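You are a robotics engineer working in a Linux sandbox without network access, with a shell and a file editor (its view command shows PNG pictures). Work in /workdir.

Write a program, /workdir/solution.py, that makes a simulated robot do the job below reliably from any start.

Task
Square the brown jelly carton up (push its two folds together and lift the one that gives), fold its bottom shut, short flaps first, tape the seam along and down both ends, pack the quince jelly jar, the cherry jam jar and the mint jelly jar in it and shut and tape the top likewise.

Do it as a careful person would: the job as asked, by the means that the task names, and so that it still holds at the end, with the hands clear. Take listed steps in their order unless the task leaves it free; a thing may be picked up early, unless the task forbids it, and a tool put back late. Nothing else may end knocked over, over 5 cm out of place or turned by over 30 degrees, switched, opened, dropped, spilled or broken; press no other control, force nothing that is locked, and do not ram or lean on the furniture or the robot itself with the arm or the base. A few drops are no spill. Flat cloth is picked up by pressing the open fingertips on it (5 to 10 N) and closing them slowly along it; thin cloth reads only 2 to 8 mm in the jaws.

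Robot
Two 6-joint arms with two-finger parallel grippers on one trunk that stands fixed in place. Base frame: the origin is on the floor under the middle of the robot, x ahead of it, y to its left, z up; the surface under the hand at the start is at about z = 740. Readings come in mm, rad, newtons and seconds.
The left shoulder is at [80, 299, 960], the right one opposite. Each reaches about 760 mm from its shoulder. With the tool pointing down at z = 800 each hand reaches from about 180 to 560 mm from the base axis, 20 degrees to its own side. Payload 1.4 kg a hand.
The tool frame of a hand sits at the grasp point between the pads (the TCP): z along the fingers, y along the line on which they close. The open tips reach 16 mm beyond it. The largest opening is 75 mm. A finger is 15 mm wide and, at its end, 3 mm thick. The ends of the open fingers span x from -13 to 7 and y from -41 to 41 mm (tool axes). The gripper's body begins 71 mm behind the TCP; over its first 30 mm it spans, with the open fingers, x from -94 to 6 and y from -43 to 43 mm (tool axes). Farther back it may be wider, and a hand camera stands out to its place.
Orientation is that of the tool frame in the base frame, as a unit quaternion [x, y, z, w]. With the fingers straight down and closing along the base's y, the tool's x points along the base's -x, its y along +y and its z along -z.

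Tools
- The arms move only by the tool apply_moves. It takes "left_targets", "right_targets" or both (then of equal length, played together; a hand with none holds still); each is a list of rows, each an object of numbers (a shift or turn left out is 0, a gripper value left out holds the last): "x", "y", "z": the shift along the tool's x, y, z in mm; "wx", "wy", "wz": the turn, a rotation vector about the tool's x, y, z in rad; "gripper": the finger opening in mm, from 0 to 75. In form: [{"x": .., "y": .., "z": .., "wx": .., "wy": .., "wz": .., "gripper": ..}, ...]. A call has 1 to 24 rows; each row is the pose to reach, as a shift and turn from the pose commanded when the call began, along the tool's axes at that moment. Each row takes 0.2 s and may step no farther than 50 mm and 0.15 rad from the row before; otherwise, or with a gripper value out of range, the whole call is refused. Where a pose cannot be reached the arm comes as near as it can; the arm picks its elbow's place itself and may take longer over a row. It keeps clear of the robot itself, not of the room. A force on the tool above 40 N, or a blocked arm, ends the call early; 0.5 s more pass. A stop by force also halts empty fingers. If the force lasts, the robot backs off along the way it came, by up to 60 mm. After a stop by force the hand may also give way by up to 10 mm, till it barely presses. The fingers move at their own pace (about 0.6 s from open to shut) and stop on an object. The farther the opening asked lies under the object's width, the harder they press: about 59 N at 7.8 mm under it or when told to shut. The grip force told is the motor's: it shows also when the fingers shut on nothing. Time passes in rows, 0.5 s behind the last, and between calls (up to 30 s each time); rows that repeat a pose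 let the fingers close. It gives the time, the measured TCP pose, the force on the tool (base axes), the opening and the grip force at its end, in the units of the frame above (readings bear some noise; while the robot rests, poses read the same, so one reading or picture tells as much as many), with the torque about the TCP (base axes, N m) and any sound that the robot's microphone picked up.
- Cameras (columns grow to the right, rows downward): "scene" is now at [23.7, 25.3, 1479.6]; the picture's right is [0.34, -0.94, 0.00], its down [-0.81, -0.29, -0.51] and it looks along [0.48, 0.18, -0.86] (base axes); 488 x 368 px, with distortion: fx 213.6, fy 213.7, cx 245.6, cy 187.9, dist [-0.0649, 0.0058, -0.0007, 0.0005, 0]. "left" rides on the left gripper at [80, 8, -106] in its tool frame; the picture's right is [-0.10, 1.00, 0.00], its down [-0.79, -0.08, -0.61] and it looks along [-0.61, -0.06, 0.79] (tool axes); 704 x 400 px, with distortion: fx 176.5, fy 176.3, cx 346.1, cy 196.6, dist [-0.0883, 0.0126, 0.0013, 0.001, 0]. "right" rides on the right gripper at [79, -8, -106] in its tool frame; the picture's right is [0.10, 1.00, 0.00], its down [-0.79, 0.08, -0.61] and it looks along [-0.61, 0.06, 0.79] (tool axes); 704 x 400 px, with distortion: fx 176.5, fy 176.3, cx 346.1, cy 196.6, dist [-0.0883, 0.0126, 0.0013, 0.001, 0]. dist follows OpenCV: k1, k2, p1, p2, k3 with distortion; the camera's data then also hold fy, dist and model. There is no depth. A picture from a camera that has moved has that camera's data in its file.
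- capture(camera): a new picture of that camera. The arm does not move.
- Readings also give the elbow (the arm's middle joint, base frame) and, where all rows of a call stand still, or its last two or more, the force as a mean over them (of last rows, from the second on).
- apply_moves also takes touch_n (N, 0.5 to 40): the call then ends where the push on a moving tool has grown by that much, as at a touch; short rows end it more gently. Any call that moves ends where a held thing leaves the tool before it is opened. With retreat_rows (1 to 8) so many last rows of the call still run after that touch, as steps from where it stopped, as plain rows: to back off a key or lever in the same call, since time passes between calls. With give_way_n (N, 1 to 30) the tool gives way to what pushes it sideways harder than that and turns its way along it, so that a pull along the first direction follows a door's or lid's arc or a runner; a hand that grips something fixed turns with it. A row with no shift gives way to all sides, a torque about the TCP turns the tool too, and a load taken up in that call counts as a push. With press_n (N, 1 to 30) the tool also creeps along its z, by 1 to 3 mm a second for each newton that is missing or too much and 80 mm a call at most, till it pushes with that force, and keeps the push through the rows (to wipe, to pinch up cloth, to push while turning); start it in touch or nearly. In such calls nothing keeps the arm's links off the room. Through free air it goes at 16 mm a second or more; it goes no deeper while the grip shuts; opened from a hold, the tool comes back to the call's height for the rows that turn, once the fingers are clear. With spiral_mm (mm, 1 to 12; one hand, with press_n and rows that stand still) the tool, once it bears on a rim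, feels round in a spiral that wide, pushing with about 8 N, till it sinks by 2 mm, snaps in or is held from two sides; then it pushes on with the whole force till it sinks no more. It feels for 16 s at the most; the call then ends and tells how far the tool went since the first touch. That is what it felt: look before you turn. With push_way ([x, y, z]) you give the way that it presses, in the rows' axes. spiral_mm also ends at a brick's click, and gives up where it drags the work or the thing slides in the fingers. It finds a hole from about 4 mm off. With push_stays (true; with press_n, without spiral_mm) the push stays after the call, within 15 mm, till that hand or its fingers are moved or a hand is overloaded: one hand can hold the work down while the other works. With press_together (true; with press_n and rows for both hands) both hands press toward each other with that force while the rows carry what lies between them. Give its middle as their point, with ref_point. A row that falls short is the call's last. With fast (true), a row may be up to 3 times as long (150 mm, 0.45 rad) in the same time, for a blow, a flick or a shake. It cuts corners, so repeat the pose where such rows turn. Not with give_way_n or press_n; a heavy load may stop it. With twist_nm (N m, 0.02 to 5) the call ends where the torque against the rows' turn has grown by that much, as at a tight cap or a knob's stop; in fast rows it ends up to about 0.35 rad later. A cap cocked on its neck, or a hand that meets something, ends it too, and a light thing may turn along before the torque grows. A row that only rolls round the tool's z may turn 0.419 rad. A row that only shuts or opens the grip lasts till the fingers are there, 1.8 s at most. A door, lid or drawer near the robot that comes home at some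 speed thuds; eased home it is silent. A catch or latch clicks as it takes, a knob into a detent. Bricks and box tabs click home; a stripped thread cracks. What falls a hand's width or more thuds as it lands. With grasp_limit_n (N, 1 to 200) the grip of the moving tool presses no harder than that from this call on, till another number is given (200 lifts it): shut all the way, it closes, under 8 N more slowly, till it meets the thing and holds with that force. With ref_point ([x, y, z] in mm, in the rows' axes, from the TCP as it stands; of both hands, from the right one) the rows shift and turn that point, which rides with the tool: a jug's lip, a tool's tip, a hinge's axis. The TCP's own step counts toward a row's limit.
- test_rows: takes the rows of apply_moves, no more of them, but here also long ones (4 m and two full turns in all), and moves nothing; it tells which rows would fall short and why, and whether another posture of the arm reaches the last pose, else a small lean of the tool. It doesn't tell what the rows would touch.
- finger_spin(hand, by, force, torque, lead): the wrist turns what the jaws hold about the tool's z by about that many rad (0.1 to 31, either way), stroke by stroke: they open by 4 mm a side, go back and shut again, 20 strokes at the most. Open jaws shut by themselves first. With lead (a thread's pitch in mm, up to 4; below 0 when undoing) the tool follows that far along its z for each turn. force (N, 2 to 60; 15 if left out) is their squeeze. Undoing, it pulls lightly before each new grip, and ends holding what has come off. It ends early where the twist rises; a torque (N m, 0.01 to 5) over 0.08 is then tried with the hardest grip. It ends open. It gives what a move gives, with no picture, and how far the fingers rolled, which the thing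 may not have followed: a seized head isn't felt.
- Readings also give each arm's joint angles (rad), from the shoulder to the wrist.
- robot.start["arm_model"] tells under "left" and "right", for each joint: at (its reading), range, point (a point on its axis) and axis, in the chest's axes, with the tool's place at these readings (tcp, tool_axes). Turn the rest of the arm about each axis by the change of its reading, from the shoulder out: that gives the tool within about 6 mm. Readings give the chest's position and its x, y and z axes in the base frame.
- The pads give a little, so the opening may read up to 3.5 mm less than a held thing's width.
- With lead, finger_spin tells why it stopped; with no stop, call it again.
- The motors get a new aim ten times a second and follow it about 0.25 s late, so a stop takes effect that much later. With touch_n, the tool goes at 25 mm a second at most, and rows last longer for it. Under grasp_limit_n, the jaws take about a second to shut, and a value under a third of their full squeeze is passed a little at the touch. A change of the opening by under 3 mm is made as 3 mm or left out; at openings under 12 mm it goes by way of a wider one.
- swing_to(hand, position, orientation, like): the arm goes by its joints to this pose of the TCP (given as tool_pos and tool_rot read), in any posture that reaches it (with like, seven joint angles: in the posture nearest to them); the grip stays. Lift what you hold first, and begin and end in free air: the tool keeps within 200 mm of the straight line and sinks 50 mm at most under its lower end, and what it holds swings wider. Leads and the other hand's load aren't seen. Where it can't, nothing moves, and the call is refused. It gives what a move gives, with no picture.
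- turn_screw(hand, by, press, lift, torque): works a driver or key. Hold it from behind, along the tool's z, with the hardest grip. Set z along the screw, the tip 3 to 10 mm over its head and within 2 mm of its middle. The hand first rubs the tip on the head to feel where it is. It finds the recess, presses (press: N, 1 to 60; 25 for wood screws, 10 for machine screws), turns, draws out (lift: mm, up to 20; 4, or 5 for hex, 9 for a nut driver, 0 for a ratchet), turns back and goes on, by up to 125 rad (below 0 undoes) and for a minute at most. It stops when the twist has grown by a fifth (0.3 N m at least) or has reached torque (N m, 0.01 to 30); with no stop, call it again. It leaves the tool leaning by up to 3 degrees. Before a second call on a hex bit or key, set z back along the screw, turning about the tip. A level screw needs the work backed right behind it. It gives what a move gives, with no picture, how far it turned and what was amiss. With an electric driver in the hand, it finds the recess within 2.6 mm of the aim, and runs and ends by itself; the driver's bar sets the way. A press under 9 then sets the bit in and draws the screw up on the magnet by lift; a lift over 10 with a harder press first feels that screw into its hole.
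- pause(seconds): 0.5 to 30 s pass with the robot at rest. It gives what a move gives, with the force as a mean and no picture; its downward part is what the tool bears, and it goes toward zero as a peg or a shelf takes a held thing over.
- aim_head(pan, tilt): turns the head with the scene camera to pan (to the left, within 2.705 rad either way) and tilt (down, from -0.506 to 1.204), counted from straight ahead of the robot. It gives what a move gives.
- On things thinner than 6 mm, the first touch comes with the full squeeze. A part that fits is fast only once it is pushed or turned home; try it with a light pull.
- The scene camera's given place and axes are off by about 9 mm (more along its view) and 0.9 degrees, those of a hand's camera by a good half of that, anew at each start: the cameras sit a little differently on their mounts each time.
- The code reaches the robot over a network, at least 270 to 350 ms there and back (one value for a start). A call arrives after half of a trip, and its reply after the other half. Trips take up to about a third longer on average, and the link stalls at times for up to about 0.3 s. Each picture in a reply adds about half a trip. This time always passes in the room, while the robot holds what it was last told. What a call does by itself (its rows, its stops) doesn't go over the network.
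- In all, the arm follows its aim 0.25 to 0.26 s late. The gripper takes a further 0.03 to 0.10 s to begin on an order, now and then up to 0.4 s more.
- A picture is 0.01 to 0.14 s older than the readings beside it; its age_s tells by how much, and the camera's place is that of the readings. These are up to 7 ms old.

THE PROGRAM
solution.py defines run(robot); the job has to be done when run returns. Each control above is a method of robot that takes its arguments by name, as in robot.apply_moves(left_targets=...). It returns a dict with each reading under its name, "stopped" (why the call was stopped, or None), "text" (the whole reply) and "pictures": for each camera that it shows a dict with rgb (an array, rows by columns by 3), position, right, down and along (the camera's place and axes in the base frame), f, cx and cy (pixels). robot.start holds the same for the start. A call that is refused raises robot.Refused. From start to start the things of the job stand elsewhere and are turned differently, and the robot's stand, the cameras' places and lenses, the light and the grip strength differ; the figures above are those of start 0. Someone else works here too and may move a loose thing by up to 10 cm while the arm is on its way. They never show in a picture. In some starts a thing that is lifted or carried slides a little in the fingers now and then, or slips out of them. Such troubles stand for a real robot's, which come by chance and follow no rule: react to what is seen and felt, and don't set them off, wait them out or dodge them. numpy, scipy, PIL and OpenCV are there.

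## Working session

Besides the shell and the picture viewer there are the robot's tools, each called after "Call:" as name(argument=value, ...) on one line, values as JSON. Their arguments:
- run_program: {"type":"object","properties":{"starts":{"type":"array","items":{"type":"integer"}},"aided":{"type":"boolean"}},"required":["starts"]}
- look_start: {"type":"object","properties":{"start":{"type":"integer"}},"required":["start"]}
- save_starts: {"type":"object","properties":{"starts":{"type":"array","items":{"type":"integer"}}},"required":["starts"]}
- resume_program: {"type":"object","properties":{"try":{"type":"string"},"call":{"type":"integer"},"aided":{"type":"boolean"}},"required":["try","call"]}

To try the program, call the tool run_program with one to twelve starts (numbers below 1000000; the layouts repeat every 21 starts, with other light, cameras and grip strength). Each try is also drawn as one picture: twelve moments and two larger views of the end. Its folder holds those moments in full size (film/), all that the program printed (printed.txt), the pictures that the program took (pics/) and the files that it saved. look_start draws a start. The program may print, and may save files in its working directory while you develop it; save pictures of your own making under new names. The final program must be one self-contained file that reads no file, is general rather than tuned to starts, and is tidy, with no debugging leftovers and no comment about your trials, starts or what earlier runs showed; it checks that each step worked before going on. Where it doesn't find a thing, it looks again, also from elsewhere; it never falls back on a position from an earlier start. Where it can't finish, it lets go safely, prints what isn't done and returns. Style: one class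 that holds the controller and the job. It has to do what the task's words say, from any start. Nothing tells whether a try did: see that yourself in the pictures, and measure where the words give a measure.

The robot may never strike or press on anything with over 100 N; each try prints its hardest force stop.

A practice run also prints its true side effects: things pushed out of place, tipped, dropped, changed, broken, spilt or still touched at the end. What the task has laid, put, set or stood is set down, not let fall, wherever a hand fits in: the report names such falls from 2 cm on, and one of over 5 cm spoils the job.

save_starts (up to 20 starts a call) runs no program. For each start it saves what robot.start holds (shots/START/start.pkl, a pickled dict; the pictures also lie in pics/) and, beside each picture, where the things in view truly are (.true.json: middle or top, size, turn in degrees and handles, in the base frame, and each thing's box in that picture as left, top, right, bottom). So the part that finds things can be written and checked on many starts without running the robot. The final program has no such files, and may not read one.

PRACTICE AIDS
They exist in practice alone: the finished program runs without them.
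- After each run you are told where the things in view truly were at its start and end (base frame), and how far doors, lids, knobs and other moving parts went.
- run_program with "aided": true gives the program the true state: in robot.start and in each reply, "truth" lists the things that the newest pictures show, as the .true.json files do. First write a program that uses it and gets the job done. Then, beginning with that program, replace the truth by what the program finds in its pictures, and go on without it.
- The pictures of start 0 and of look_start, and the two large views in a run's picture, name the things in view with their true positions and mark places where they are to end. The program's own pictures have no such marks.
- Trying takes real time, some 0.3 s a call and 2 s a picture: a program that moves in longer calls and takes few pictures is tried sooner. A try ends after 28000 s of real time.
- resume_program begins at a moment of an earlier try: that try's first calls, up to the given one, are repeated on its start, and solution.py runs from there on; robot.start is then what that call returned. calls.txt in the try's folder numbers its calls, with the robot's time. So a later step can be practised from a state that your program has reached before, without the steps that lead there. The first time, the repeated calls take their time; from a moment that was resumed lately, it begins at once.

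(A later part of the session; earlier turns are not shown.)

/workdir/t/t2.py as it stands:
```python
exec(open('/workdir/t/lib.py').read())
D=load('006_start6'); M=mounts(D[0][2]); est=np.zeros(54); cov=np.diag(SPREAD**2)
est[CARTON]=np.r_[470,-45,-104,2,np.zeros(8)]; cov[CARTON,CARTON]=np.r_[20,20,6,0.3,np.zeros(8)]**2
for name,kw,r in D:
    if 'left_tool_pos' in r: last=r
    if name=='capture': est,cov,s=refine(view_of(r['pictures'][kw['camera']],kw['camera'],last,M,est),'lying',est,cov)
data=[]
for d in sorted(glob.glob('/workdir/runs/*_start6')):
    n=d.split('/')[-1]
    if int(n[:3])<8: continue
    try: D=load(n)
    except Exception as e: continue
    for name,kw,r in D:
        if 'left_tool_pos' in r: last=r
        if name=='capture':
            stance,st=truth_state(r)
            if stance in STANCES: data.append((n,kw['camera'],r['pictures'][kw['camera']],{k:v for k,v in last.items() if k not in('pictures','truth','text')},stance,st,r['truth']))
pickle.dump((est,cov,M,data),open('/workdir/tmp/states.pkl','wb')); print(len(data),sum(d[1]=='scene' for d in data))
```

```bash
cd /workdir; cat dev/base.py; echo ------; cat dev/tr.py
```

```text
import json, pickle
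HANDS=('left','right'); UP=np.array([0,0,1.])
class Rec:
    def __init__(s,robot):
        s._r=robot; s.start=robot.start; s.Refused=robot.Refused; s._f=open('calls.pkl','wb'); s.n=0
        s._dump('start',{},robot.start)
    def _dump(s,name,kw,r):
        pickle.dump((name,kw,r),s._f); s._f.flush()
    def __getattr__(s,name):
        def f(**kw):
            r=getattr(s._r,name)(**kw); s.n+=1; s._dump(name,kw,r); return r
        return f
class Base:
    def __init__(s, robot, cal=None, resume=None):
        robot=Rec(robot); s.r=robot; s.last=robot.start; s.logf=open('log.txt','w'); s.take(robot.start)
        x=json.load(open('/workdir/dev/cal.json')).get(str(cal),{})
        s.model={h:Model(h,x.get(h)) for h in HANDS}; s.loads={h:[] for h in HANDS}; s.bias={h:np.zeros(6) for h in HANDS}; s.quiet=False
        if resume:
            import glob
            st=pickle.load(open(glob.glob('/workdir/runs/%s*/state_%s.pkl'%resume)[0],'rb')); s.cmd,s.goal,s.loads,s.bias,s.mem,s.r.n,s.last=st
        else:
            s.cmd={h:s.meas(h) for h in HANDS}; s.goal={h:s.pose(h) for h in HANDS}; s.mem={}
    def save(s,name):
        s.log('SAVE',name,'call',s.r.n); pickle.dump((s.cmd,s.goal,s.loads,s.bias,s.mem,s.r.n,s.last),open('state_%s.pkl'%name,'wb'))
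    def log(s,*a):
        print(*a,file=s.logf,flush=True)
    def meas(s,h):
        return np.array(s.last[h+'_tool_pos']),Rot.from_quat(s.last[h+'_tool_rot']).as_matrix()
    def q(s,h): return ik(h,*s.meas(h))[0]
    def pose(s,h): return s.model[h].pose(s.q(h),s.loads[h])
    def force(s,h):
        q=s.q(h); tau=KP*(q-ik(h,*s.cmd[h])[0])-torques(h,q,s.loads[h])
        J=np.array([torques(h,q,[((0,0,10),e)]) for e in np.eye(3)]).T; W=1/np.array([.4,.5,.5,.2,.06,.06])
        return np.linalg.lstsq(J*W[:,None],tau*W,rcond=None)[0]
    def report(s,hs):
        extra=[l for l in s.last['text'].split('\n') if not l.startswith(('left_','right_','chest','head','clock')) and 'joints allow' not in l and not l.startswith('stops so far')]
        for h in hs:
            p,R=s.pose(h); pc,Rc=s.goal[h]
            if not s.quiet: s.log('#%d'%s.r.n,h[0],pc.round().astype(int),'err',(p-pc).round().astype(int),np.degrees(Rot.from_matrix(R@Rc.T).as_rotvec()).round().astype(int),'F',np.round(s.last[h+'_ft_force']).astype(int),s.force(h).round().astype(int),'g',s.last[h+'_grip_width'])
        if extra or s.last['stopped']: s.log('   !!',s.last['stopped'],extra)
    def path(s,paths,step=36,astep=0.12,**kw):
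        """paths: hand -> list of (p,R,grip[,push]) waypoints of equal length; push = (point in tool axes, force exerted)"""
        hs=list(paths); cur={h:s.goal[h] for h in hs}; dense={h:[] for h in hs}
        for k in range(len(paths[hs[0]])):
            n=1
            for h in hs:
                p,R=paths[h][k][:2]
                n=max(n,np.ceil(np.linalg.norm(np.array(p)-cur[h][0])/step),np.ceil(Rot.from_matrix(cur[h][1].T@R).magnitude()/astep))
            n=int(n)
            for h in hs:
                p,R,g=paths[h][k][:3]; p=np.array(p,float); p0,R0=cur[h]; w=Rot.from_matrix(R0.T@R).as_rotvec()
                loads=s.loads[h]+[(pt,-np.array(F,float)) for pt,F in paths[h][k][3:]]
                for i in range(1,n+1):
                    pp,RR=p0+(p-p0)*i/n,R0@rv(w*i/n); q,m=s.model[h].joints(pp,RR,loads)
                    q=q-torques(h,q,loads)/KP+s.bias[h]
                    m=min(m,(q-LO).min(),(HI-q).min())
                    if m<0:
                        s.log('LIMIT',h,pp.round(),q.round(2),round(m,2)); q=np.clip(q,LO+.01,HI-.01)
                        if m<-0.1: raise RuntimeError('limit')
                    dense[h].append((q,g))
                cur[h]=(p,R)
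        rows={h:[] for h in hs}; prev={h:ik(h,*s.cmd[h])[0] for h in hs}
        for k in range(len(dense[hs[0]])):
            n=1
            for h in hs:
                a,b=fk(h,prev[h]),fk(h,dense[h][k][0])
                n=int(max(n,np.ceil(np.linalg.norm(a[0]-b[0])/45),np.ceil(Rot.from_matrix(a[1].T@b[1]).magnitude()/.14)))
            for h in hs:
                q,g=dense[h][k]; rows[h]+=[(*fk(h,prev[h]+(q-prev[h])*i/n),g) for i in range(1,n+1)]; prev[h]=q
        s.goal.update(cur); N=len(rows[hs[0]])
        for a in range(0,N,24):
            args={}
            for h in hs:
                p0,R0=s.cmd[h]; args[h+'_targets']=L=[]
                for p,R,g in rows[h][a:a+24]:
                    row=dict(zip(['x','y','z','wx','wy','wz'],map(float,np.r_[R0.T@(p-p0),Rot.from_matrix(R0.T@R).as_rotvec()])))
                    if g is not None: row['gripper']=float(g)
                    L.append(row)
            s.last=s.r.apply_moves(**args,**kw); s.take(s.last)
            for h in hs: s.cmd[h]=rows[h][a:a+24][-1][:2]
            bad=s.last['stopped'] or 'out of reach' in s.last['text']
            if bad or a+24>=N: s.report(hs)
            if bad:
                for h in (HANDS if s.last["stopped"] else hs): s.cmd[h]=s.meas(h); s.goal[h]=s.pose(h)
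                return False
        return True
    def joint(s,h,p,R,g=None,**kw):
        M=s.model[h]; q0=M.joints(*s.goal[h])[0]; q1,m=M.joints(np.array(p,float),R)
        if m<0: s.log('UNREACHABLE',h,p,q1); return False
        n=1
        while True:
            P=[M.pose(q0+(q1-q0)*i/n) for i in range(n+1)]
            if all(np.linalg.norm(a[0]-b[0])<42 and Rot.from_matrix(a[1].T@b[1]).magnitude()<0.13 for a,b in zip(P,P[1:])): break
            n+=1
        return s.path({h:[(*x,g) for x in P[1:]]},step=44,astep=0.135,**kw)
    def move(s,h,p,R=None,g=None,push=None,**kw):
        return s.path({h:[(p,s.goal[h][1] if R is None else R,g)+((push,) if push else ())]},**kw)
    def settle(s,*hs):
        for h in hs: s.bias[h]=s.bias[h]+0.7*(s.model[h].joints(*s.goal[h],s.loads[h])[0]-s.q(h))
        s.path({h:[(*s.goal[h],None)] for h in hs})
    def grip(s,h,g,**kw):
        return s.path({h:[(*s.goal[h],g)]*2},**kw)
    def look(s,*cams):
        for cam in cams:
            r=s.r.capture(camera=cam); s.take(r)
        return r['pictures'][cam]
    def take(s,r):
        s.truth={t['name'].replace('brown jelly carton ','') :t for t in r.get('truth',[])}
    def angles(s):
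        s.log('  ANG',' '.join('%s=%d'%(''.join(w[0] for w in k.split()),t['now']) for k,t in sorted(s.truth.items()) if 'now' in t),*[(t['centre'],t['yaw'],t['tilt']) for k,t in s.truth.items() if k=='brown jelly carton'])
DOWN=frame([0,0,-1],[0,1,0])
def carry(c,h,a,b,R=DOWN,R2=DOWN,z=775):
    c.joint(h,[*a,880],R,75); c.move(h,[*a,z]); c.grip(h,0,grasp_limit_n=35); c.move(h,[*a,880]); c.joint(h,[*b,880],R2); c.log('grip',c.last[h+'_grip_width']); c.move(h,[*b,z+1],step=20); c.grip(h,75,grasp_limit_n=200); c.move(h,[*b,900])
def side(s,tilt,u=np.array([0,-1.,0])):
    t=np.radians(tilt); z=s*u*np.sin(t)-UP*np.cos(t); x=-np.cross(UP,u)
    return np.column_stack([x,np.cross(z,x),z])
def tcp(tip,R): return np.array(tip,float)-16*R[:,2]
TIP=(0,0,15)
------
WALLS=('front','right','back','left')
def true_carton(c):
    """centre, axes (x along the long walls, y to the top, z from front to back), wall angle, flap angles from the truth"""
    T=c.truth; a=[T[k]['now'] if k!='back wall' else 180-T[k]['now'] for k in('left wall','right wall','back wall') if k in T]
    t=np.radians(a[0] if a else c.mem.get('open',90)); e=np.array([np.cos(t),0,np.sin(t)]); X=np.array([1.,0,0]); Y=np.array([0,1.,0])
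    mid={'front':-75*e,'right':110*X,'back':75*e,'left':-110*X}; A=[];B=[]
    for k,m in mid.items():
        h=50.5 if k in('front','back') else 46.75
        if k+' wall' in T: A.append(m*1.015); B.append(T[k+' wall']['centre'])
        for e2,sg in(('bottom',-1),('top',1)):
            n='%s %s flap'%(k,e2)
            if n in T: A.append(m+sg*h*Y); B.append(T[n]['pivot'])
    if 'brown jelly carton' in T: A.append(mid['front']); B.append(T['brown jelly carton']['centre'])
    if len(A)<3:
        T0=T.get('brown jelly carton'); c.log('  few',T0); return c.mem['carton']
    A=np.array(A);B=np.array(B); R=Rot.align_vectors(B-B.mean(0),A-A.mean(0))[0].as_matrix(); o=B.mean(0)-R@A.mean(0)
    c.mem['open']=np.degrees(t)
    c.log('  CARTON',o.round(),'X',R[:,0].round(2),'Y',R[:,1].round(2),'open %.1f'%np.degrees(t),' '.join('%s=%.0f'%(''.join(w[0] for w in k.split()[:2]),v['now']) for k,v in sorted(T.items()) if 'flap' in k))
    c.mem['carton']=o,R,np.degrees(t); return o,R,np.degrees(t)
ROLLER=np.array([141.5,-50.5,0]); GUN_COM=np.array([14,3,0.])
def gun_grip(tau,flip,gx,gz=-5):
    a=np.radians(tau); z=np.array([np.sin(a),0,-np.cos(a)]); R=frame(z,[0,-1 if flip else 1,0])
    return np.array([gx,-17.5,gz]),R
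def gun_axes(d,theta):
    t=np.radians(theta); X=-UP*np.cos(t)-d*np.sin(t); Y=-d*np.cos(t)+UP*np.sin(t)
    return np.column_stack([X,Y,np.cross(X,Y)])
def gun_wp(c,roller,G,F=None):
    pg,Rg=c.mem['grip']; w=(roller+G@(pg-ROLLER),G@Rg,None)
    return w if F is None else w+((Rg.T@(ROLLER-pg),F),)
def gun_now(c,h='left'):
    """roller, axes, force on the roller"""
    pg,Rg=c.mem['grip']; q=c.q(h); pt=Rg.T@(ROLLER-pg)
    tau=KP*(q-ik(h,*c.cmd[h])[0])-torques(h,q,c.loads[h])
    J=np.array([torques(h,q,[(pt,e)]) for e in np.eye(3)]).T; W=1/np.array([.4,.5,.5,.2,.08,.08])
    F=np.linalg.lstsq(J*W[:,None],tau*W,rcond=None)[0]
    p,R=c.model[h].pose(q,c.loads[h]+[(pt,F)]); G=R@Rg.T
    T=c.truth.get('blue tape gun')
    c.log('  ROLLER',(p+R@pt).round(),'X',G[:,0].round(2),'F',F.round(1),'g',c.last[h+'_grip_width'],'ctr',(p-G@pg).round(),T and T['centre'],T and ('h',(p+G@([-93,-17.5,0]-pg)).round(),T['handles'][0]))
    return p+R@pt,G,F
def take_gun(c,h,g,G,grip):
    p,R=g+G@grip[0],G@grip[1]
    c.joint(h,p+[0,0,100],R,60); c.move(h,p); c.grip(h,0,grasp_limit_n=200)
    c.mem['grip']=grip; c.loads[h]=[(grip[1].T@(GUN_COM-grip[0]),np.array([0,0,-4.7]))]
    c.move(h,p+[0,0,40],step=15); c.move(h,p+[0,0,110])
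def put_gun(c,h,g,G):
    grip=c.mem['grip']; p,R=g+G@grip[0],G@grip[1]
    c.joint(h,p+[0,0,100],R); c.move(h,p+[0,0,15]); c.loads[h]=[]; c.move(h,p,step=8); c.grip(h,60); c.move(h,p+[0,0,110])
def true_gun(c):
    T=c.truth['blue tape gun']; c.log('  GUN',T); return np.array(T['centre'],float),rot(UP,T['yaw'])
def dirn(psi): return np.array([np.cos(np.radians(psi)),np.sin(np.radians(psi)),0])
def both(c,*W,**kw): return c.path({h:[w[h] for w in W] for h in W[0]},**kw)
def lean(d,deg):
    """fingers pointing down, leaning toward d"""
    return d*np.sin(np.radians(deg))-UP*np.cos(np.radians(deg))
def clamp(o,X,a,gap,F,beta=10,half=113,g=60):
    w={}
    for h,s in(('left',1),('right',-1)):
        dn=rot(-X,a)@-UP; i=s*X; b=np.radians(beta); z=i*np.cos(b)+dn*np.sin(b); x=dn*np.cos(b)-i*np.sin(b)
        R=np.column_stack([x,np.cross(z,x),z]); w[h]=(tcp(o-(half+gap)*i,R),R,g,(TIP,F*i))
    return w
def turn(c,o,X,o2,X2,top,by,a0,F=8,keep=False):
    w=clamp(o,X,a0,30,0)
    if not keep:
        for h in HANDS: c.joint(h,*clamp(o+60*UP,X,a0,30,0)[h][:3]) or c.move(h,*clamp(o+60*UP,X,a0,30,0)[h][:3])
    both(c,w); both(c,clamp(o,X,a0,0,0),step=15); both(c,clamp(o,X,a0,0,F)); true_carton(c)
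    at=lambda p,z:np.array([p[0],p[1],z]); o2=np.array(o2,float)
    both(c,clamp(o+10*UP,X,a0,0,F),clamp(at(o,top),X,a0,0,F),step=15)
    both(c,clamp(at(o2,top),X2,a0,0,F),*[clamp(at(o2,top),X2,a0+by*k,0,F) for k in np.linspace(0,1,7)[1:]],step=15); true_carton(c)
    both(c,clamp(o2+15*UP,X2,a0+by,0,F)); both(c,clamp(o2,X2,a0+by,0,F),step=6); true_carton(c)
    both(c,clamp(o2,X2,a0+by,0,0),clamp(o2,X2,a0+by,30,0),step=15); return true_carton(c)
def flap_wp(hinge,i,a,ln,r=58,out=0,F=0,g=60):
    t=np.radians(a); way=UP*np.cos(t)+i*np.sin(t); n=UP*np.sin(t)-i*np.cos(t); z=lean(i,ln); R=frame(z,np.cross(UP,i))
    return [(tcp(hinge+r*way+(3+out)*n,RR),RR,g,(TIP,-F*n)) for RR in(R,R*[-1,-1,1])]
def psi_of(C): return np.degrees(np.arctan2(C[1,0],C[0,0]))%180
def spin(c,o,p0,p1,z,o2=None):
    sg=np.sign(p1-p0); o=np.array([o[0],o[1],z]); o2=o if o2 is None else np.array([o2[0],o2[1],z])
    def w(k,gap,up=0):
        d=dirn(p0+(p1-p0)*k); n=np.cross(UP,d); W={}
        for h,s in(('left',1),('right',-1)):
            t=o+(o2-o)*k+s*(85*d-sg*(78+gap)*n)+up*UP
            zz=lean(unit(np.array([0.35,-s,0])+0.5*s*sg*n),55); R=frame(zz,np.cross(zz,-UP)); W[h]=(tcp(t,R),R,0)
        return W
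    both(c,w(0,25,60)); both(c,w(0,25)); both(c,w(0,0),*[w(k,0) for k in np.linspace(0,1,10)[1:]],w(1,25),step=15); return true_carton(c)
def fold(c,o,i,half,h,A,r=58,out=0,g=60,F=3):
    both(c,*[{hh:flap_wp(o+h*UP-s*half*i,s*i,a,np.interp(a,[0,90,140],[60,45,30]),r,out,F*np.clip(a/45,0,1),g)[0] for hh,s in(('left',1),('right',-1))} for a in A]); return true_carton(c)
def straddle(o,X,m,A,B,r=42,lam=55,FA=(0,0),FB=(0,0),back=0):
    """o: centre at the long hinges' height; m: inboard direction; A,B: (lateral, height) of the inner and outer tips; forces as (inboard, down)"""
    w={}
    for h,s in(('left',1),('right',-1)):
        i=s*X; z=lean(i,lam); base=o-76.5*m-111.5*i
        a=base+A[0]*m+A[1]*UP+r*i; b=base+B[0]*m+B[1]*UP+(r+(B[1]-A[1])/np.tan(np.radians(lam)))*i
        R=frame(z,a-b)
        if R[2,0]>0: R=R*[-1,-1,1]
        g=min(75,np.linalg.norm(a-b)); mid=a+unit(b-a)*g/2-7*R[:,0]-back*z; p=tcp(mid,R)
        w[h]=(p,R,g,(R.T@(a-p),FA[0]*m-FA[1]*UP),(R.T@(b-p),FB[0]*m-FB[1]*UP))
    return w
def tip_now(c,h):
    F=c.force(h); p,R=c.model[h].pose(c.q(h),c.loads[h]+[(TIP,F)]); return p+16*R[:,2],F
def place(c,o,psi,o2,psi2,F=5,dz=25,half=78,lift=8):
    n=lambda p:np.cross(dirn(p),UP); o=np.array(o,float)+dz*UP; o2=np.array([o2[0],o2[1],o[2]])
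    K=lambda o,p,gap,F:clamp(o,n(p),0,gap,F,12,half,70)
    both(c,K(o,psi,40,0)); both(c,K(o,psi,0,0),step=12)
    both(c,K(o,psi,0,F),K(o+lift*UP,psi,0,F),K(o2+lift*UP,psi2,0,F),K(o2,psi2,0,F),K(o2,psi2,0,0),K(o2,psi2,25,0),step=12); return true_carton(c)
def drag_plan(o,psi,o2,psi2,zt,ends=False):
    """zt: height of the flaps' top edges"""
    best=(-9,)
    for turn_ in((psi2-psi+90)%180-90,(psi2-psi+90)%180-90-180*np.sign((psi2-psi+90)%180-90)):
      for h in HANDS:
        for a,half,offs in((0,76.5,(-60,0,60)),(180,76.5,(-60,0,60)))+(((90,111.5,(-30,30)),(270,111.5,(-30,30))) if ends else()):
          for off in offs:
            for ln in(-15,0,15,30):
              for sg in(1,-1):
                W=[]
                for k in np.linspace(0,1,7):
                    d=dirn(psi+a+k*turn_); n=np.cross(UP,d); p=(1-k)*np.array([o[0],o[1],zt-22])+k*np.array([o2[0],o2[1],zt-22])+half*n+off*d
                    z=lean(sg*d,ln); W.append((p,frame(z,sg*n)))
                m=9
                for p,R in [W[0],W[-1],(W[0][0]+50*UP,W[0][1]),(W[-1][0]+50*UP,W[-1][1])]+W[1:-1]:
                    m=min(m,ik(h,p,R)[1])
                    if m<best[0]: break
                m=min(m,.45)-abs(off)*.0005-abs(turn_)*.0005
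                if m>best[0]: best=(m,h,W,(a,off,ln,sg,turn_))
    return best
def drag(c,o,psi,o2,psi2,zt,lift=3):
    m,h,W,info=drag_plan(o,psi,o2,psi2,zt); c.log('drag',round(m,2),h,info)
    c.joint(h,W[0][0]+55*UP,W[0][1],45); c.move(h,W[0][0]); c.grip(h,0,grasp_limit_n=30)
    c.path({h:[(p+lift*UP,R,0) for p,R in W]+[(*W[-1],0)]},step=18,astep=.08); c.grip(h,45,grasp_limit_n=200); c.move(h,W[-1][0]+55*UP)
    return h,true_carton(c)
def poke(tip,az,ln,g=0,F=np.zeros(3),roll=0):
    z=lean(dirn(az),ln); R=frame(z,np.cross(UP,dirn(az)))@rot([0,0,1],roll)
    return (tcp(tip,R),R,g,(TIP,np.array(F,float)))
def flap_pt(hinge,i,a,r,out=0,F=0):
    t=np.radians(a); way=UP*np.cos(t)+i*np.sin(t); n=UP*np.sin(t)-i*np.cos(t)
    return hinge+r*way+(4+out)*n,-F*n
def gun_go(c,top,d,al,up,th,Fd=0,Fz=0,step=10,look=(),lat=0):
    i=np.cross(UP,d)
    c.path({'right':[gun_wp(c,top+al*d+up*UP+lat*i,gun_axes(d,th),Fd*d+Fz*UP)]},step=step)
    L=c.log; c.log=lambda *a:None; p,G,F=gun_now(c,'right'); o,C,t=true_carton(c); c.log=L; T=c.truth
    c.log('#%d cmd'%c.r.n,al,up,th,Fd,Fz,'| al %.0f up %.0f lat %.0f th %.0f  Fd %.1f Fz %.1f Fl %.1f'%((p-top)@d,(p-top)[2],(p-top)@i,np.degrees(np.arctan2(-G[:,0]@d,-G[2,0])),F@d,F[2],F@i),o.round(),'%.0f'%psi_of(C),*['%s=%.0f'%(''.join(w[0] for w in k.split()[:2]),v['now']) for k,v in sorted(T.items()) if 'flap' in k and k[0] in 'bf'])
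    if look: c.look(*look)
class Roll:
    def __init__(s,c,o,d,h=52): s.c=c; s.top=o+h*UP; s.d=d; s.i=np.cross(UP,d); s.off=np.zeros(3)
    def __call__(s,al,up,th,Fd=0,Fz=0,step=5,look=(),fix=0.6):
        c,d,i,top=s.c,s.d,s.i,s.top; T=top+al*d+up*UP; f=Fd*d+Fz*UP
        c.path({'right':[gun_wp(c,T+s.off,gun_axes(d,th),f)]},step=step,astep=.06)
        L=c.log; c.log=lambda *a:None; p,G,F=gun_now(c,'right'); o,C,t=true_carton(c); c.log=L
        c.log('#%d cmd'%c.r.n,al,up,th,Fd,Fz,'| al %.0f up %.0f lat %.0f th %.0f  Fd %.1f Fz %.1f Fl %.1f'%((p-top)@d,(p-top)[2],(p-top)@i,np.degrees(np.arctan2(-G[:,0]@d,-G[2,0])),F@d,F[2],F@i),'off %.0f %.0f %.0f'%(s.off@d,s.off[2],s.off@i),o.round(),*['%s=%.0f'%(''.join(w[0] for w in k.split()[:2]),v['now']) for k,v in sorted(c.truth.items()) if 'flap' in k and k[0] in 'bf'])
        e=T-p
        if f.any(): e-=unit(f)*(e@unit(f))
        s.off=s.off+fix*np.clip(e,-10,10); s.off*=min(1,20/max(1,np.linalg.norm(s.off)))
        if look: c.look(*look)
def probe(c,h,poses):
    p0,R0=c.cmd[h]
    rows=[dict(zip(['x','y','z','wx','wy','wz'],map(float,np.r_[R0.T@(p-p0),Rot.from_matrix(R0.T@R).as_rotvec()]))) for p,R in poses]
    return c.r.test_rows(**{h+'_targets':rows})
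def longs(c,o,d,hz=50.5,err=0):
    i=np.cross(UP,d); o=o+err*i
    L=Flap(c,'left',o+hz*UP-76.5*i+35*d,i,-65); R=Flap(c,'right',o+hz*UP+76.5*i+35*d,-i,65)
    def step(l,r,g=.18):
        both(c,{'left':l,'right':r}); c.log(L.learn(g),'|',R.learn(g),'|',brief(c))
    step(L.wp(0,25),R.wp(0,25),0); step(L.wp(0,8),R.wp(0,8),0); step(L.wp(0),R.wp(0))
    for a in(8,16,26,38,50,62,74,85): step(L.wp(a),R.wp(a))
    L.T=R.T=0; step(L.wp(90,N=9),R.wp(90,N=9),0)
    p=tip_now(c,'left')[0]
    def spread(g,roll,F,both_=0,ln=50):
        R=poke(p,-65,ln)[1]; R=rot(dirn(-65),roll)@R; m=p-g/2*R[:,1]
        return (tcp(m,R),R,g,((0,g/2*(1-both_),15),-F*UP))
    c.path({'left':[spread(g,-6,9) for g in(0,12,24,36,48,56,56)]+[spread(56,0,9),spread(56,0,12,.7)]}); c.log(brief(c),tip_now(c,'left'),p)
    r=tip_now(c,'right')[0]
    c.path({'right':[poke(r,65,52),poke(r+20*i+25*UP,65,52),poke(r+130*i+100*UP,65,52)]}); c.log(brief(c)); c.mem['hold']=spread(56,0,18,1,28)
    c.path({'left':[spread(56,0,13,1,40),c.mem['hold']]}); c.log(brief(c),tip_now(c,'left'),c.last['left_ft_force'])
def stroke(c,o,d,hz=52,F=5):
    i=np.cross(UP,d); go=Roll(c,o,d,hz)
    go(-150,-60,-8,step=10); go(-140,-60,-8); go(-132,-60,-8); go(-125,-60,-8,1,fix=0); go(-125,-60,-8,F,fix=0); go(-125,-35,-8,F,fix=0); go(-125,-8,-8,F,fix=0); go(-128,-3,-8,fix=0); go(-128,18,-6,fix=0); go(-102,18,0,fix=0); go(-102,13,0,0,-1,fix=0); go(-102,13,0,0,-F,fix=0)
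    go(-75,13,2,0,-F,fix=0); go(-48,13,5,0,-F,fix=0)
    at=lambda across,along,up=0:o+(hz+2.5+up)*UP+across*i+along*d
    p,R,g,_=c.mem['hold']
    c.path({'left':[(p,R,g),(p+25*UP,R,g),poke(at(-52,20,25),-105,45,0),poke(at(-52,20,2),-105,45,0),poke(at(-52,20),-105,45,0,-18*UP)]},step=12); c.save('side')
    go(-20,13,12,0,-F,fix=0); go(10,13,22,0,-F,fix=0); go(50,13,35,0,-F,fix=0); go(85,13,46,0,-F,fix=0); go(106,13,52,0,-F,fix=0); c.save('edge'); go(110,17,54,fix=0); go(133,15,54); go(133,-14,54); go(125,-14,54,-1,fix=0)
    c.path({'left':[poke(at(-52,20),-105,45,0,-19*UP+3*d)]})
    go(125,-14,54,-F,fix=0); go(125,-38,54,-F,fix=0); go(125,-62,54,-F,fix=0); c.save('down')
    for th in(46,40,34,28): go(125,-62,th,-F,fix=0)
    go(150,-62,30,fix=0); go(170,-40,30,fix=0); go(170,30,30,fix=0); go(170,80,30,fix=0)
class Flap:
    """one fingertip folding one flap; the push is learnt from how far the tip lags"""
    def __init__(s,c,h,hinge,i,az,tau=420,r=54,leans=(70,52)):
        s.c,s.h,s.hinge,s.i,s.az,s.tau,s.r,s.leans=c,h,np.array(hinge,float),i,az,tau,r,leans; s.N=0; s.T=0; s.a=0
    def wp(s,a,out=0,N=None,al=0):
        s.a=a; t=np.radians(a); s.way=UP*np.cos(t)+s.i*np.sin(t); s.n=UP*np.sin(t)-s.i*np.cos(t)
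        s.p=s.hinge+s.r*s.way+(4+out)*s.n+al*np.cross(s.i,UP)
        f=np.zeros(3) if out else -((min(a/21,1)*s.tau/s.r+s.N) if N is None else N)*s.n+s.T*s.way
        return poke(s.p,s.az,np.interp(a,[0,90],s.leans),0,f)
    def learn(s,gain=0.18):
        p,F=tip_now(s.c,s.h); e=s.p-p
        s.N=np.clip(s.N-gain*e@s.n,-3,5); s.T=np.clip(s.T+gain*e@s.way,-1.2,1.2); v=p-s.hinge
        return '%s a %.0f r %.0f al %.0f Fn %.1f Ft %.1f N %.1f T %.1f'%(s.h[0],np.degrees(np.arctan2(v@s.i,v[2])+4/s.r),np.hypot(v@s.i,v[2]),v@np.cross(s.i,UP),F@s.n,F@s.way,s.N,s.T)
def brief(c):
    L=c.log; c.log=lambda *a:None; o,C,t=true_carton(c); c.log=L
    return '%s %.0f '%(o.round(),psi_of(C))+' '.join('%s=%.0f'%(''.join(w[0] for w in k.split()[:2]),v['now']) for k,v in sorted(c.truth.items()) if c.mem.get('end','top')+' flap' in k)
```

```bash
cd /workdir; cat dev/t2.py; for f in e5 e11 e19; do echo "------ $f"; cat dev/$f.py; done; cat mk.sh lg.sh
```

```text
YL=np.array([0,-1.,0])
def BETA(a): return min(18,np.degrees(np.arcsin(min(1,.225/abs(np.cos(np.radians(a)))))))
def tip_over(c,x0,z0,zt,x1,z1,half=80,a0=-50,F=8,by=90,g=40):
    at=lambda x,z,a,gap,F:clamp(np.array([x,0,z]),YL,a,gap,F,BETA(a),half,g)
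    both(c,at(x0,z0,a0,22,0)); both(c,at(x0,z0,a0,0,0),at(x0,z0,a0,0,F),step=12); true_carton(c)
    both(c,at(x0,z0+10,a0,0,F),at(x0,zt,a0,0,F),*[at(x0+(x1-x0)*k,zt,a0+by*k,0,F) for k in np.linspace(0,1,16)[1:]],at(x1,z1+15,a0+by,0,F),step=15); true_carton(c)
    both(c,at(x1,z1-2,a0+by,0,F),step=4); true_carton(c)
    both(c,at(x1,z1,a0+by,0,0),at(x1,z1,a0+by,22,0),step=12); 
    both(c,*[at(x1,z1+60*k,a0+by*(1-k),22+15*np.sin(k*np.pi),0) for k in np.linspace(0,1,6)[1:]])
    return true_carton(c)
def jar_R(az,th):
    """camera toward az, fingers leaning toward the camera's side by th"""
    d=dirn(az); z=lean(d,th); return frame(z,np.cross(z,d))
PARK={'left':np.array([280,480,1000.]),'right':np.array([280,-480,1000.])}
def pack(c,h,jar,o,d,x,y,th):
    i=np.cross(UP,d); s=1 if h=='left' else -1; psi=np.degrees(np.arctan2(d[1],d[0]))
    v=np.array([60,300*s])-jar[:2]; az=np.degrees(np.arctan2(v[1],v[0])); R=jar_R(az,th); p=np.array([jar[0],jar[1],808.])
    c.joint(h,p+70*UP,R,75); c.move(h,p,step=25); c.grip(h,0,grasp_limit_n=35); c.log('grip',c.last[h+'_grip_width'])
    c.loads[h]=[((0,0,35),np.array([0,0,-2.5]))]
    if not c.move(h,p+70*UP):
        c.loads[h]=[]; c.move(h,p+70*UP,R,75); c.look('scene',h); return False
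    w=lambda x,z,th:(np.array([o[0],o[1],z])+x*d+y*i,jar_R(psi,th),None)
    c.joint(h,p+195*UP,jar_R(az,-18)); c.joint(h,*w(10,1003,-18)[:2])
    x0=x if x>60 or x<0 else 15
    c.path({h:[w(15,940,-5),w(min(x0,62),900,th)]},step=25); c.settle(h)
    c.path({h:[w(min(x0,62),828,th),w(x,828,th)]},step=18); c.loads[h]=[]; c.path({h:[w(x,814 if x>0 else 811,th)]},step=6); c.grip(h,61,grasp_limit_n=200)
    c.path({h:[w(x,880,th),w(10,960,-12),w(10,1000,-18)]},step=30); c.bias[h]=np.zeros(6)
    c.log(brief(c),[(k[:4],v['centre']) for k,v in c.truth.items() if 'jar' in k])
    c.joint(h,PARK[h],DOWN,75); return True

def jars(c): return [(k[:4],v['centre'],v.get('tilt')) for k,v in c.truth.items() if 'jar' in k]
def top_shorts(c,o,X):
    def w(h,a,out=0,F=3,ln=None,r=55):
        s=1 if h=='left' else -1
        return flap_wp(o+46.75*UP-s*111.5*X,s*X,a,ln or np.interp(a,[0,90,150],[60,45,20]),r,out,F,20)[0]
    def go(*W): both(c,*W); c.log(brief(c),[(p.round(),f.round(1)) for p,f in(tip_now(c,h) for h in HANDS)])
    for h in HANDS: c.joint(h,*w(h,0,45,0)[:3])
    go(*[{h:w(h,0,out,0) for h in HANDS} for out in(15,0)])
    go(*[{h:w(h,a,0,F) for h in HANDS} for a,F in((10,2),(20,4),(35,5),(50,5),(70,5),(90,5))])
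    go({'left':w('left',98,0,6,35),'right':w('right',100,0,5)},{'left':w('left',98,0,12,35),'right':w('right',105,0,5)})
    go(*[{'left':w('left',98,0,12,35),'right':w('right',a,0,5)} for a in(120,135,148)]); c.last=c.r.pause(seconds=6); c.look('scene')
    go(*[{'left':w('left',98,0,F,35),'right':w('right',a,0,F/3)} for a,F in((135,12),(120,9),(100,6))],*[{h:w(h,a,0,0) for h in HANDS} for a in(80,60,40)])
    c.path({h:[(c.goal[h][0]+[0,s*110,50],c.goal[h][1],0)] for h,s in(('left',1),('right',-1))})
    return true_carton(c)
def top_longs(c,o,d,hz=50.5):
    i=np.cross(UP,d)
    def near(a,F=0,out=0,r=34,side=0):
        p,f=flap_pt(o+46.75*UP+111.5*d-30*i,-d,a,r,out,F); return poke(p,np.degrees(np.arctan2(-d[1],-d[0])),np.interp(a,[55,90],[35,15]),0,f+side*i)
    L=Flap(c,'left',o+hz*UP-76.5*i+35*d,i,-65); R=Flap(c,'right',o+hz*UP+76.5*i+50*d,-i,65,r=57)
    def rep(*a): c.log(*a,brief(c),*[x for p,f in(tip_now(c,h) for h in HANDS) for x in(p.round(),f.round(1))])
    c.joint('right',*R.wp(0,50)[:3]); c.joint('left',*near(55,0,70)[:3])
    c.path({'left':[near(55,0,10),near(62,2),near(75,6),near(90,10),near(98,20)]},step=12); rep(); c.look('scene')
    c.path({'right':[R.wp(0,8)]}); c.path({'right':[R.wp(0)]}); R.learn()
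    for a in(8,16,26,38,50,62,74,85): both(c,{'right':R.wp(a),'left':near(98,20,side=4*min(1,a/16)*np.cos(np.radians(a)))}); rep(R.learn())
    R.T=0; c.path({'right':[R.wp(90,N=9)]}); r=tip_now(c,'right')[0]; c.save('first')
    p,Rr,g=L.wp(0,50)[:3]; c.path({'left':[near(98,0),near(90,0,115),(p+70*UP,Rr,0),(p,Rr,0)]})
    c.path({'right':[poke(r,65,44,0,-11*UP),poke(r,65,33,0,-20*UP)]}); rep(); c.look('scene')
    c.path({'left':[L.wp(0,8)]}); c.path({'left':[L.wp(0)]}); L.learn()
    for a in(8,16,26,38,50,62,74,85):
        both(c,{'left':L.wp(a),'right':poke(r,65,np.interp(a,[50,74],[33,52]),0,-np.interp(a,[50,74],[20,9])*UP-4*min(1,a/16)*np.cos(np.radians(a))*(a<55)*i)}); rep(L.learn())
    L.T=0; c.path({'left':[L.wp(90,N=9)]}); rep()
    p=tip_now(c,'left')[0]
    def spread(g,roll,F,both_=0,ln=50):
        R=poke(p,-65,ln)[1]; R=rot(dirn(-65),roll)@R; m=p-g/2*R[:,1]
        return (tcp(m,R),R,g,((0,g/2*(1-both_),15),-F*UP))
    c.path({'left':[spread(g,-6,9) for g in(0,12,24,36,48,56,56)]+[spread(56,0,9),spread(56,0,12,.7)]}); rep()
    r=tip_now(c,'right')[0]
    c.path({'right':[poke(r,65,52),poke(r+20*i+25*UP,65,52),poke(r+130*i+100*UP,65,52)]}); rep(); c.mem['hold']=spread(56,0,18,1,28)
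    c.path({'left':[spread(56,0,13,1,40),c.mem['hold']]}); rep()
------ e5
def run(robot):
    c=Base(robot,6,('008','ready'))
    u=np.array([0,-1.,0]); o=np.array([408,66,740.]); RL=side(1,50); RR=side(-1,50)
    def ang():
        T=c.truth; c.log('   ',[(k,T[k]['now'],T[k]['centre']) for k in('left wall','back wall') if k in T]); return T['left wall']['now']
    def wp(t,f,r=150,out=1):
        t=np.radians(t); e=u*np.cos(t)+UP*np.sin(t); n=u*np.sin(t)-UP*np.cos(t)
        return (tcp(o-111*u+1*UP,RL),RL,0,(TIP,f*u-UP)),(tcp(o+110*u+3*UP+(r+1)*e+out*n,RR),RR,0,(TIP,-f*u))
    def go(*W,**kw): c.path({'left':[w[0] for w in W],'right':[w[1] for w in W]},**kw)
    go(wp(1.5,3),wp(1.5,10)); go(wp(6,12)); ang()
    for f in(15,18,21,24,27,30):
        go(wp(6,f))
        if ang()>3.5: break
    go(wp(7,10),wp(10,7),wp(15,5)); ang()
    go(wp(25,4),wp(35,4)); ang(); c.look('scene','right')
    go(wp(45,3,148,3),wp(55,3,145,4),wp(65,3,140,5)); ang()
    go(wp(65,0,140,30)); ang(); c.last=c.r.pause(seconds=3); c.take(c.last); ang()
    go(wp(60,0,125,5),wp(70,2,125,5),wp(80,2,125,5),wp(90,2,125,5),wp(100,2,125,5)); ang(); c.look('scene','right','left')
    go(wp(90,0,125,25)); ang(); c.last=c.r.pause(seconds=3); c.take(c.last); ang(); c.look('scene'); c.angles()
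    c.save('square')
------ e11
def run(robot):
    c=Base(robot,6,('010','square')); c.quiet=True
    c.move('right',c.goal['right'][0]+[0,-40,60]); o,C,t=true_carton(c); u=C[:,0].copy(); u[2]=0
    f=o-75*(u*np.cos(np.radians(t))+UP*np.sin(np.radians(t))); f[2]=743
    RL=side(1,58,u)
    def fork(a,out=0,Fr=0,Ft=0):
        t=np.radians(a); e=u*np.cos(t)+UP*np.sin(t); n=u*np.sin(t)-UP*np.cos(t); b=unit(e+u)
        R=side(-1,min(62,90-a/2),u); corner=f+110*u+150*e+3/np.sin(t/2)*b
        return (tcp(corner-(12/np.tan(t/2)-out)*b,R),R,24,(TIP,-Fr*e-Ft*n))
    c.path({'left':[(tcp(f-114*u+0*UP,RL),RL,0)],'right':[fork(t,50)]}); c.path({'right':[fork(t,0)]},step=15); c.look('right')
    c.path({'right':[fork(a,0,1,min(3,1+(a-t)/20)) for a in np.linspace(t,80,6)]+[fork(a,0,4,3) for a in(90,98,106)]}); true_carton(c)
    c.move('left',tcp(f-215*u+25*UP,RL)); true_carton(c)
    c.path({'right':[fork(a,0,4,3) for a in(114,122)]}); c.move('left',tcp(f-290*u+60*UP,side(1,35,u)),side(1,35,u))
    c.path({'right':[fork(a,0,3,3) for a in(130,136,141)]}); true_carton(c); c.look('scene'); c.log(c.force('right'))
    c.path({'right':[fork(a,0,2,(a-90)/20) for a in(130,120,110,100,90)]+[fork(88,0),fork(85,50)]}); o,C,t=true_carton(c)
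    c.save('square2')
    X=C[:,0].copy(); X[2]=0
    c.move('right',c.goal['right'][0]+[0,-120,0]); c.move('left',c.goal['left'][0]+[0,0,100])
    o,C,t=turn(c,o,X,95,48)
    c.save('stood')
    c.path({h:[(c.goal[h][0]+[0,0,130],c.goal[h][1],0)] for h in HANDS})
    X=C[:,0].copy(); X[2]=0
    def short(a,out=0,r=58,F=0):
        w={}
        for h,s in(('left',1),('right',-1)):
            t=np.radians(a); i=s*X; way=UP*np.cos(t)+i*np.sin(t); n=UP*np.sin(t)-i*np.cos(t)
            z=lean(i,np.interp(a,[0,90,140],[50,35,25])); R=frame(z,np.cross(z,-i))
            w[h]=(tcp(o+46.75*UP-110*i+r*way+(5+out)*n,R),R,0,(TIP,-F*n))
        return w
    w=short(0,30)
    for h in HANDS: c.joint(h,*w[h][:3])
    c.quiet=False
    for A in((0,15,30,45),(60,75,90),(105,120)):
        both(c,*[short(a,F=min(3,a/20)) for a in A]); true_carton(c)
    both(c,short(100),short(80),short(70,10),short(50,20,70)); true_carton(c); c.look('scene')
    both(c,*[short(a,F=min(3,a/30)) for a in(60,80,100,120,130,140)]); true_carton(c); c.look('scene')
    both(c,short(120),short(100),short(80),short(70,10),short(50,20,70)); true_carton(c); c.look('scene')
    c.save('shorts')
------ e19
def run(robot):
    c=Base(robot,6,('024','stood')); c.quiet=True
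    o,C,t=true_carton(c); X=C[:,0].copy(); X[2]=0
    def F(): c.log('      F',c.force('left').round(1),c.force('right').round(1))
    def f(A,o=o,**k): fold(c,o,X,111.5,46.75,A,g=20,**k); F()
    f([0],out=30)
    for a in(0,10,20,30,50,70,95): f([a],F=0)
    c.log('drag'); d=np.array([1.,0,0])
    for k in(10,20,30,20,0,-20,0): f([95],o=o+k*d,r=35,F=4)
    o,C,t=true_carton(c); X=C[:,0].copy(); X[2]=0
    def deep(A):
        both(c,*[{hh:flap_wp(o+46.75*UP-s*111.5*X,s*X,a,np.interp(a,[0,90,150],[60,45,20]),55,0,3,20)[0] for hh,s in(('left',1),('right',-1))} for a in A]); true_carton(c); F()
    deep([95,110,125,140]); deep([150]); c.last=c.r.pause(seconds=10); c.take(c.last); true_carton(c); deep([140,120,100,80,60])
    c.path({h:[(c.goal[h][0]+[0,s*110,50],c.goal[h][1],0)] for h,s in(('left',1),('right',-1))}); c.save('shorts')
    o,C,t=spin(c,o,90,-10,890,[390,0])
    c.path({h:[(c.goal[h][0]+[0,s*40,0],c.goal[h][1],0)] for h,s in(('left',1),('right',-1))})
    i=np.cross(dirn(0),UP); o=np.array([390,0,866.])
    both(c,clamp(o+25*UP,i,0,50,0,15,78,70)); both(c,clamp(o+25*UP,i,0,0,0,15,78,70),step=12); both(c,clamp(o+25*UP,i,0,0,3,15,78,70))
    both(c,clamp(o+25*UP,i,0,0,0,15,78,70),clamp(o+25*UP,i,0,25,0,15,78,70),step=12); o,C,t=true_carton(c); c.save('aligned')
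    fold(c,o,i,76.5,50.5,[0],out=25)
    for A in([0],[10],[20],[30],[50],[70],[90]): fold(c,o,i,76.5,50.5,A,r=50,F=2); F()
    c.look('scene'); true_carton(c); c.save('longs')
#!/bin/bash
cd /workdir; (sed '/^if __name__/,$d' dev/kin.py; cat dev/arm.py dev/base.py; cat "$@") > solution.py; python3 -m py_compile solution.py
#!/bin/bash
cat $(ls -dt /workdir/runs/${1:-}* | head -1)/log.txt
```

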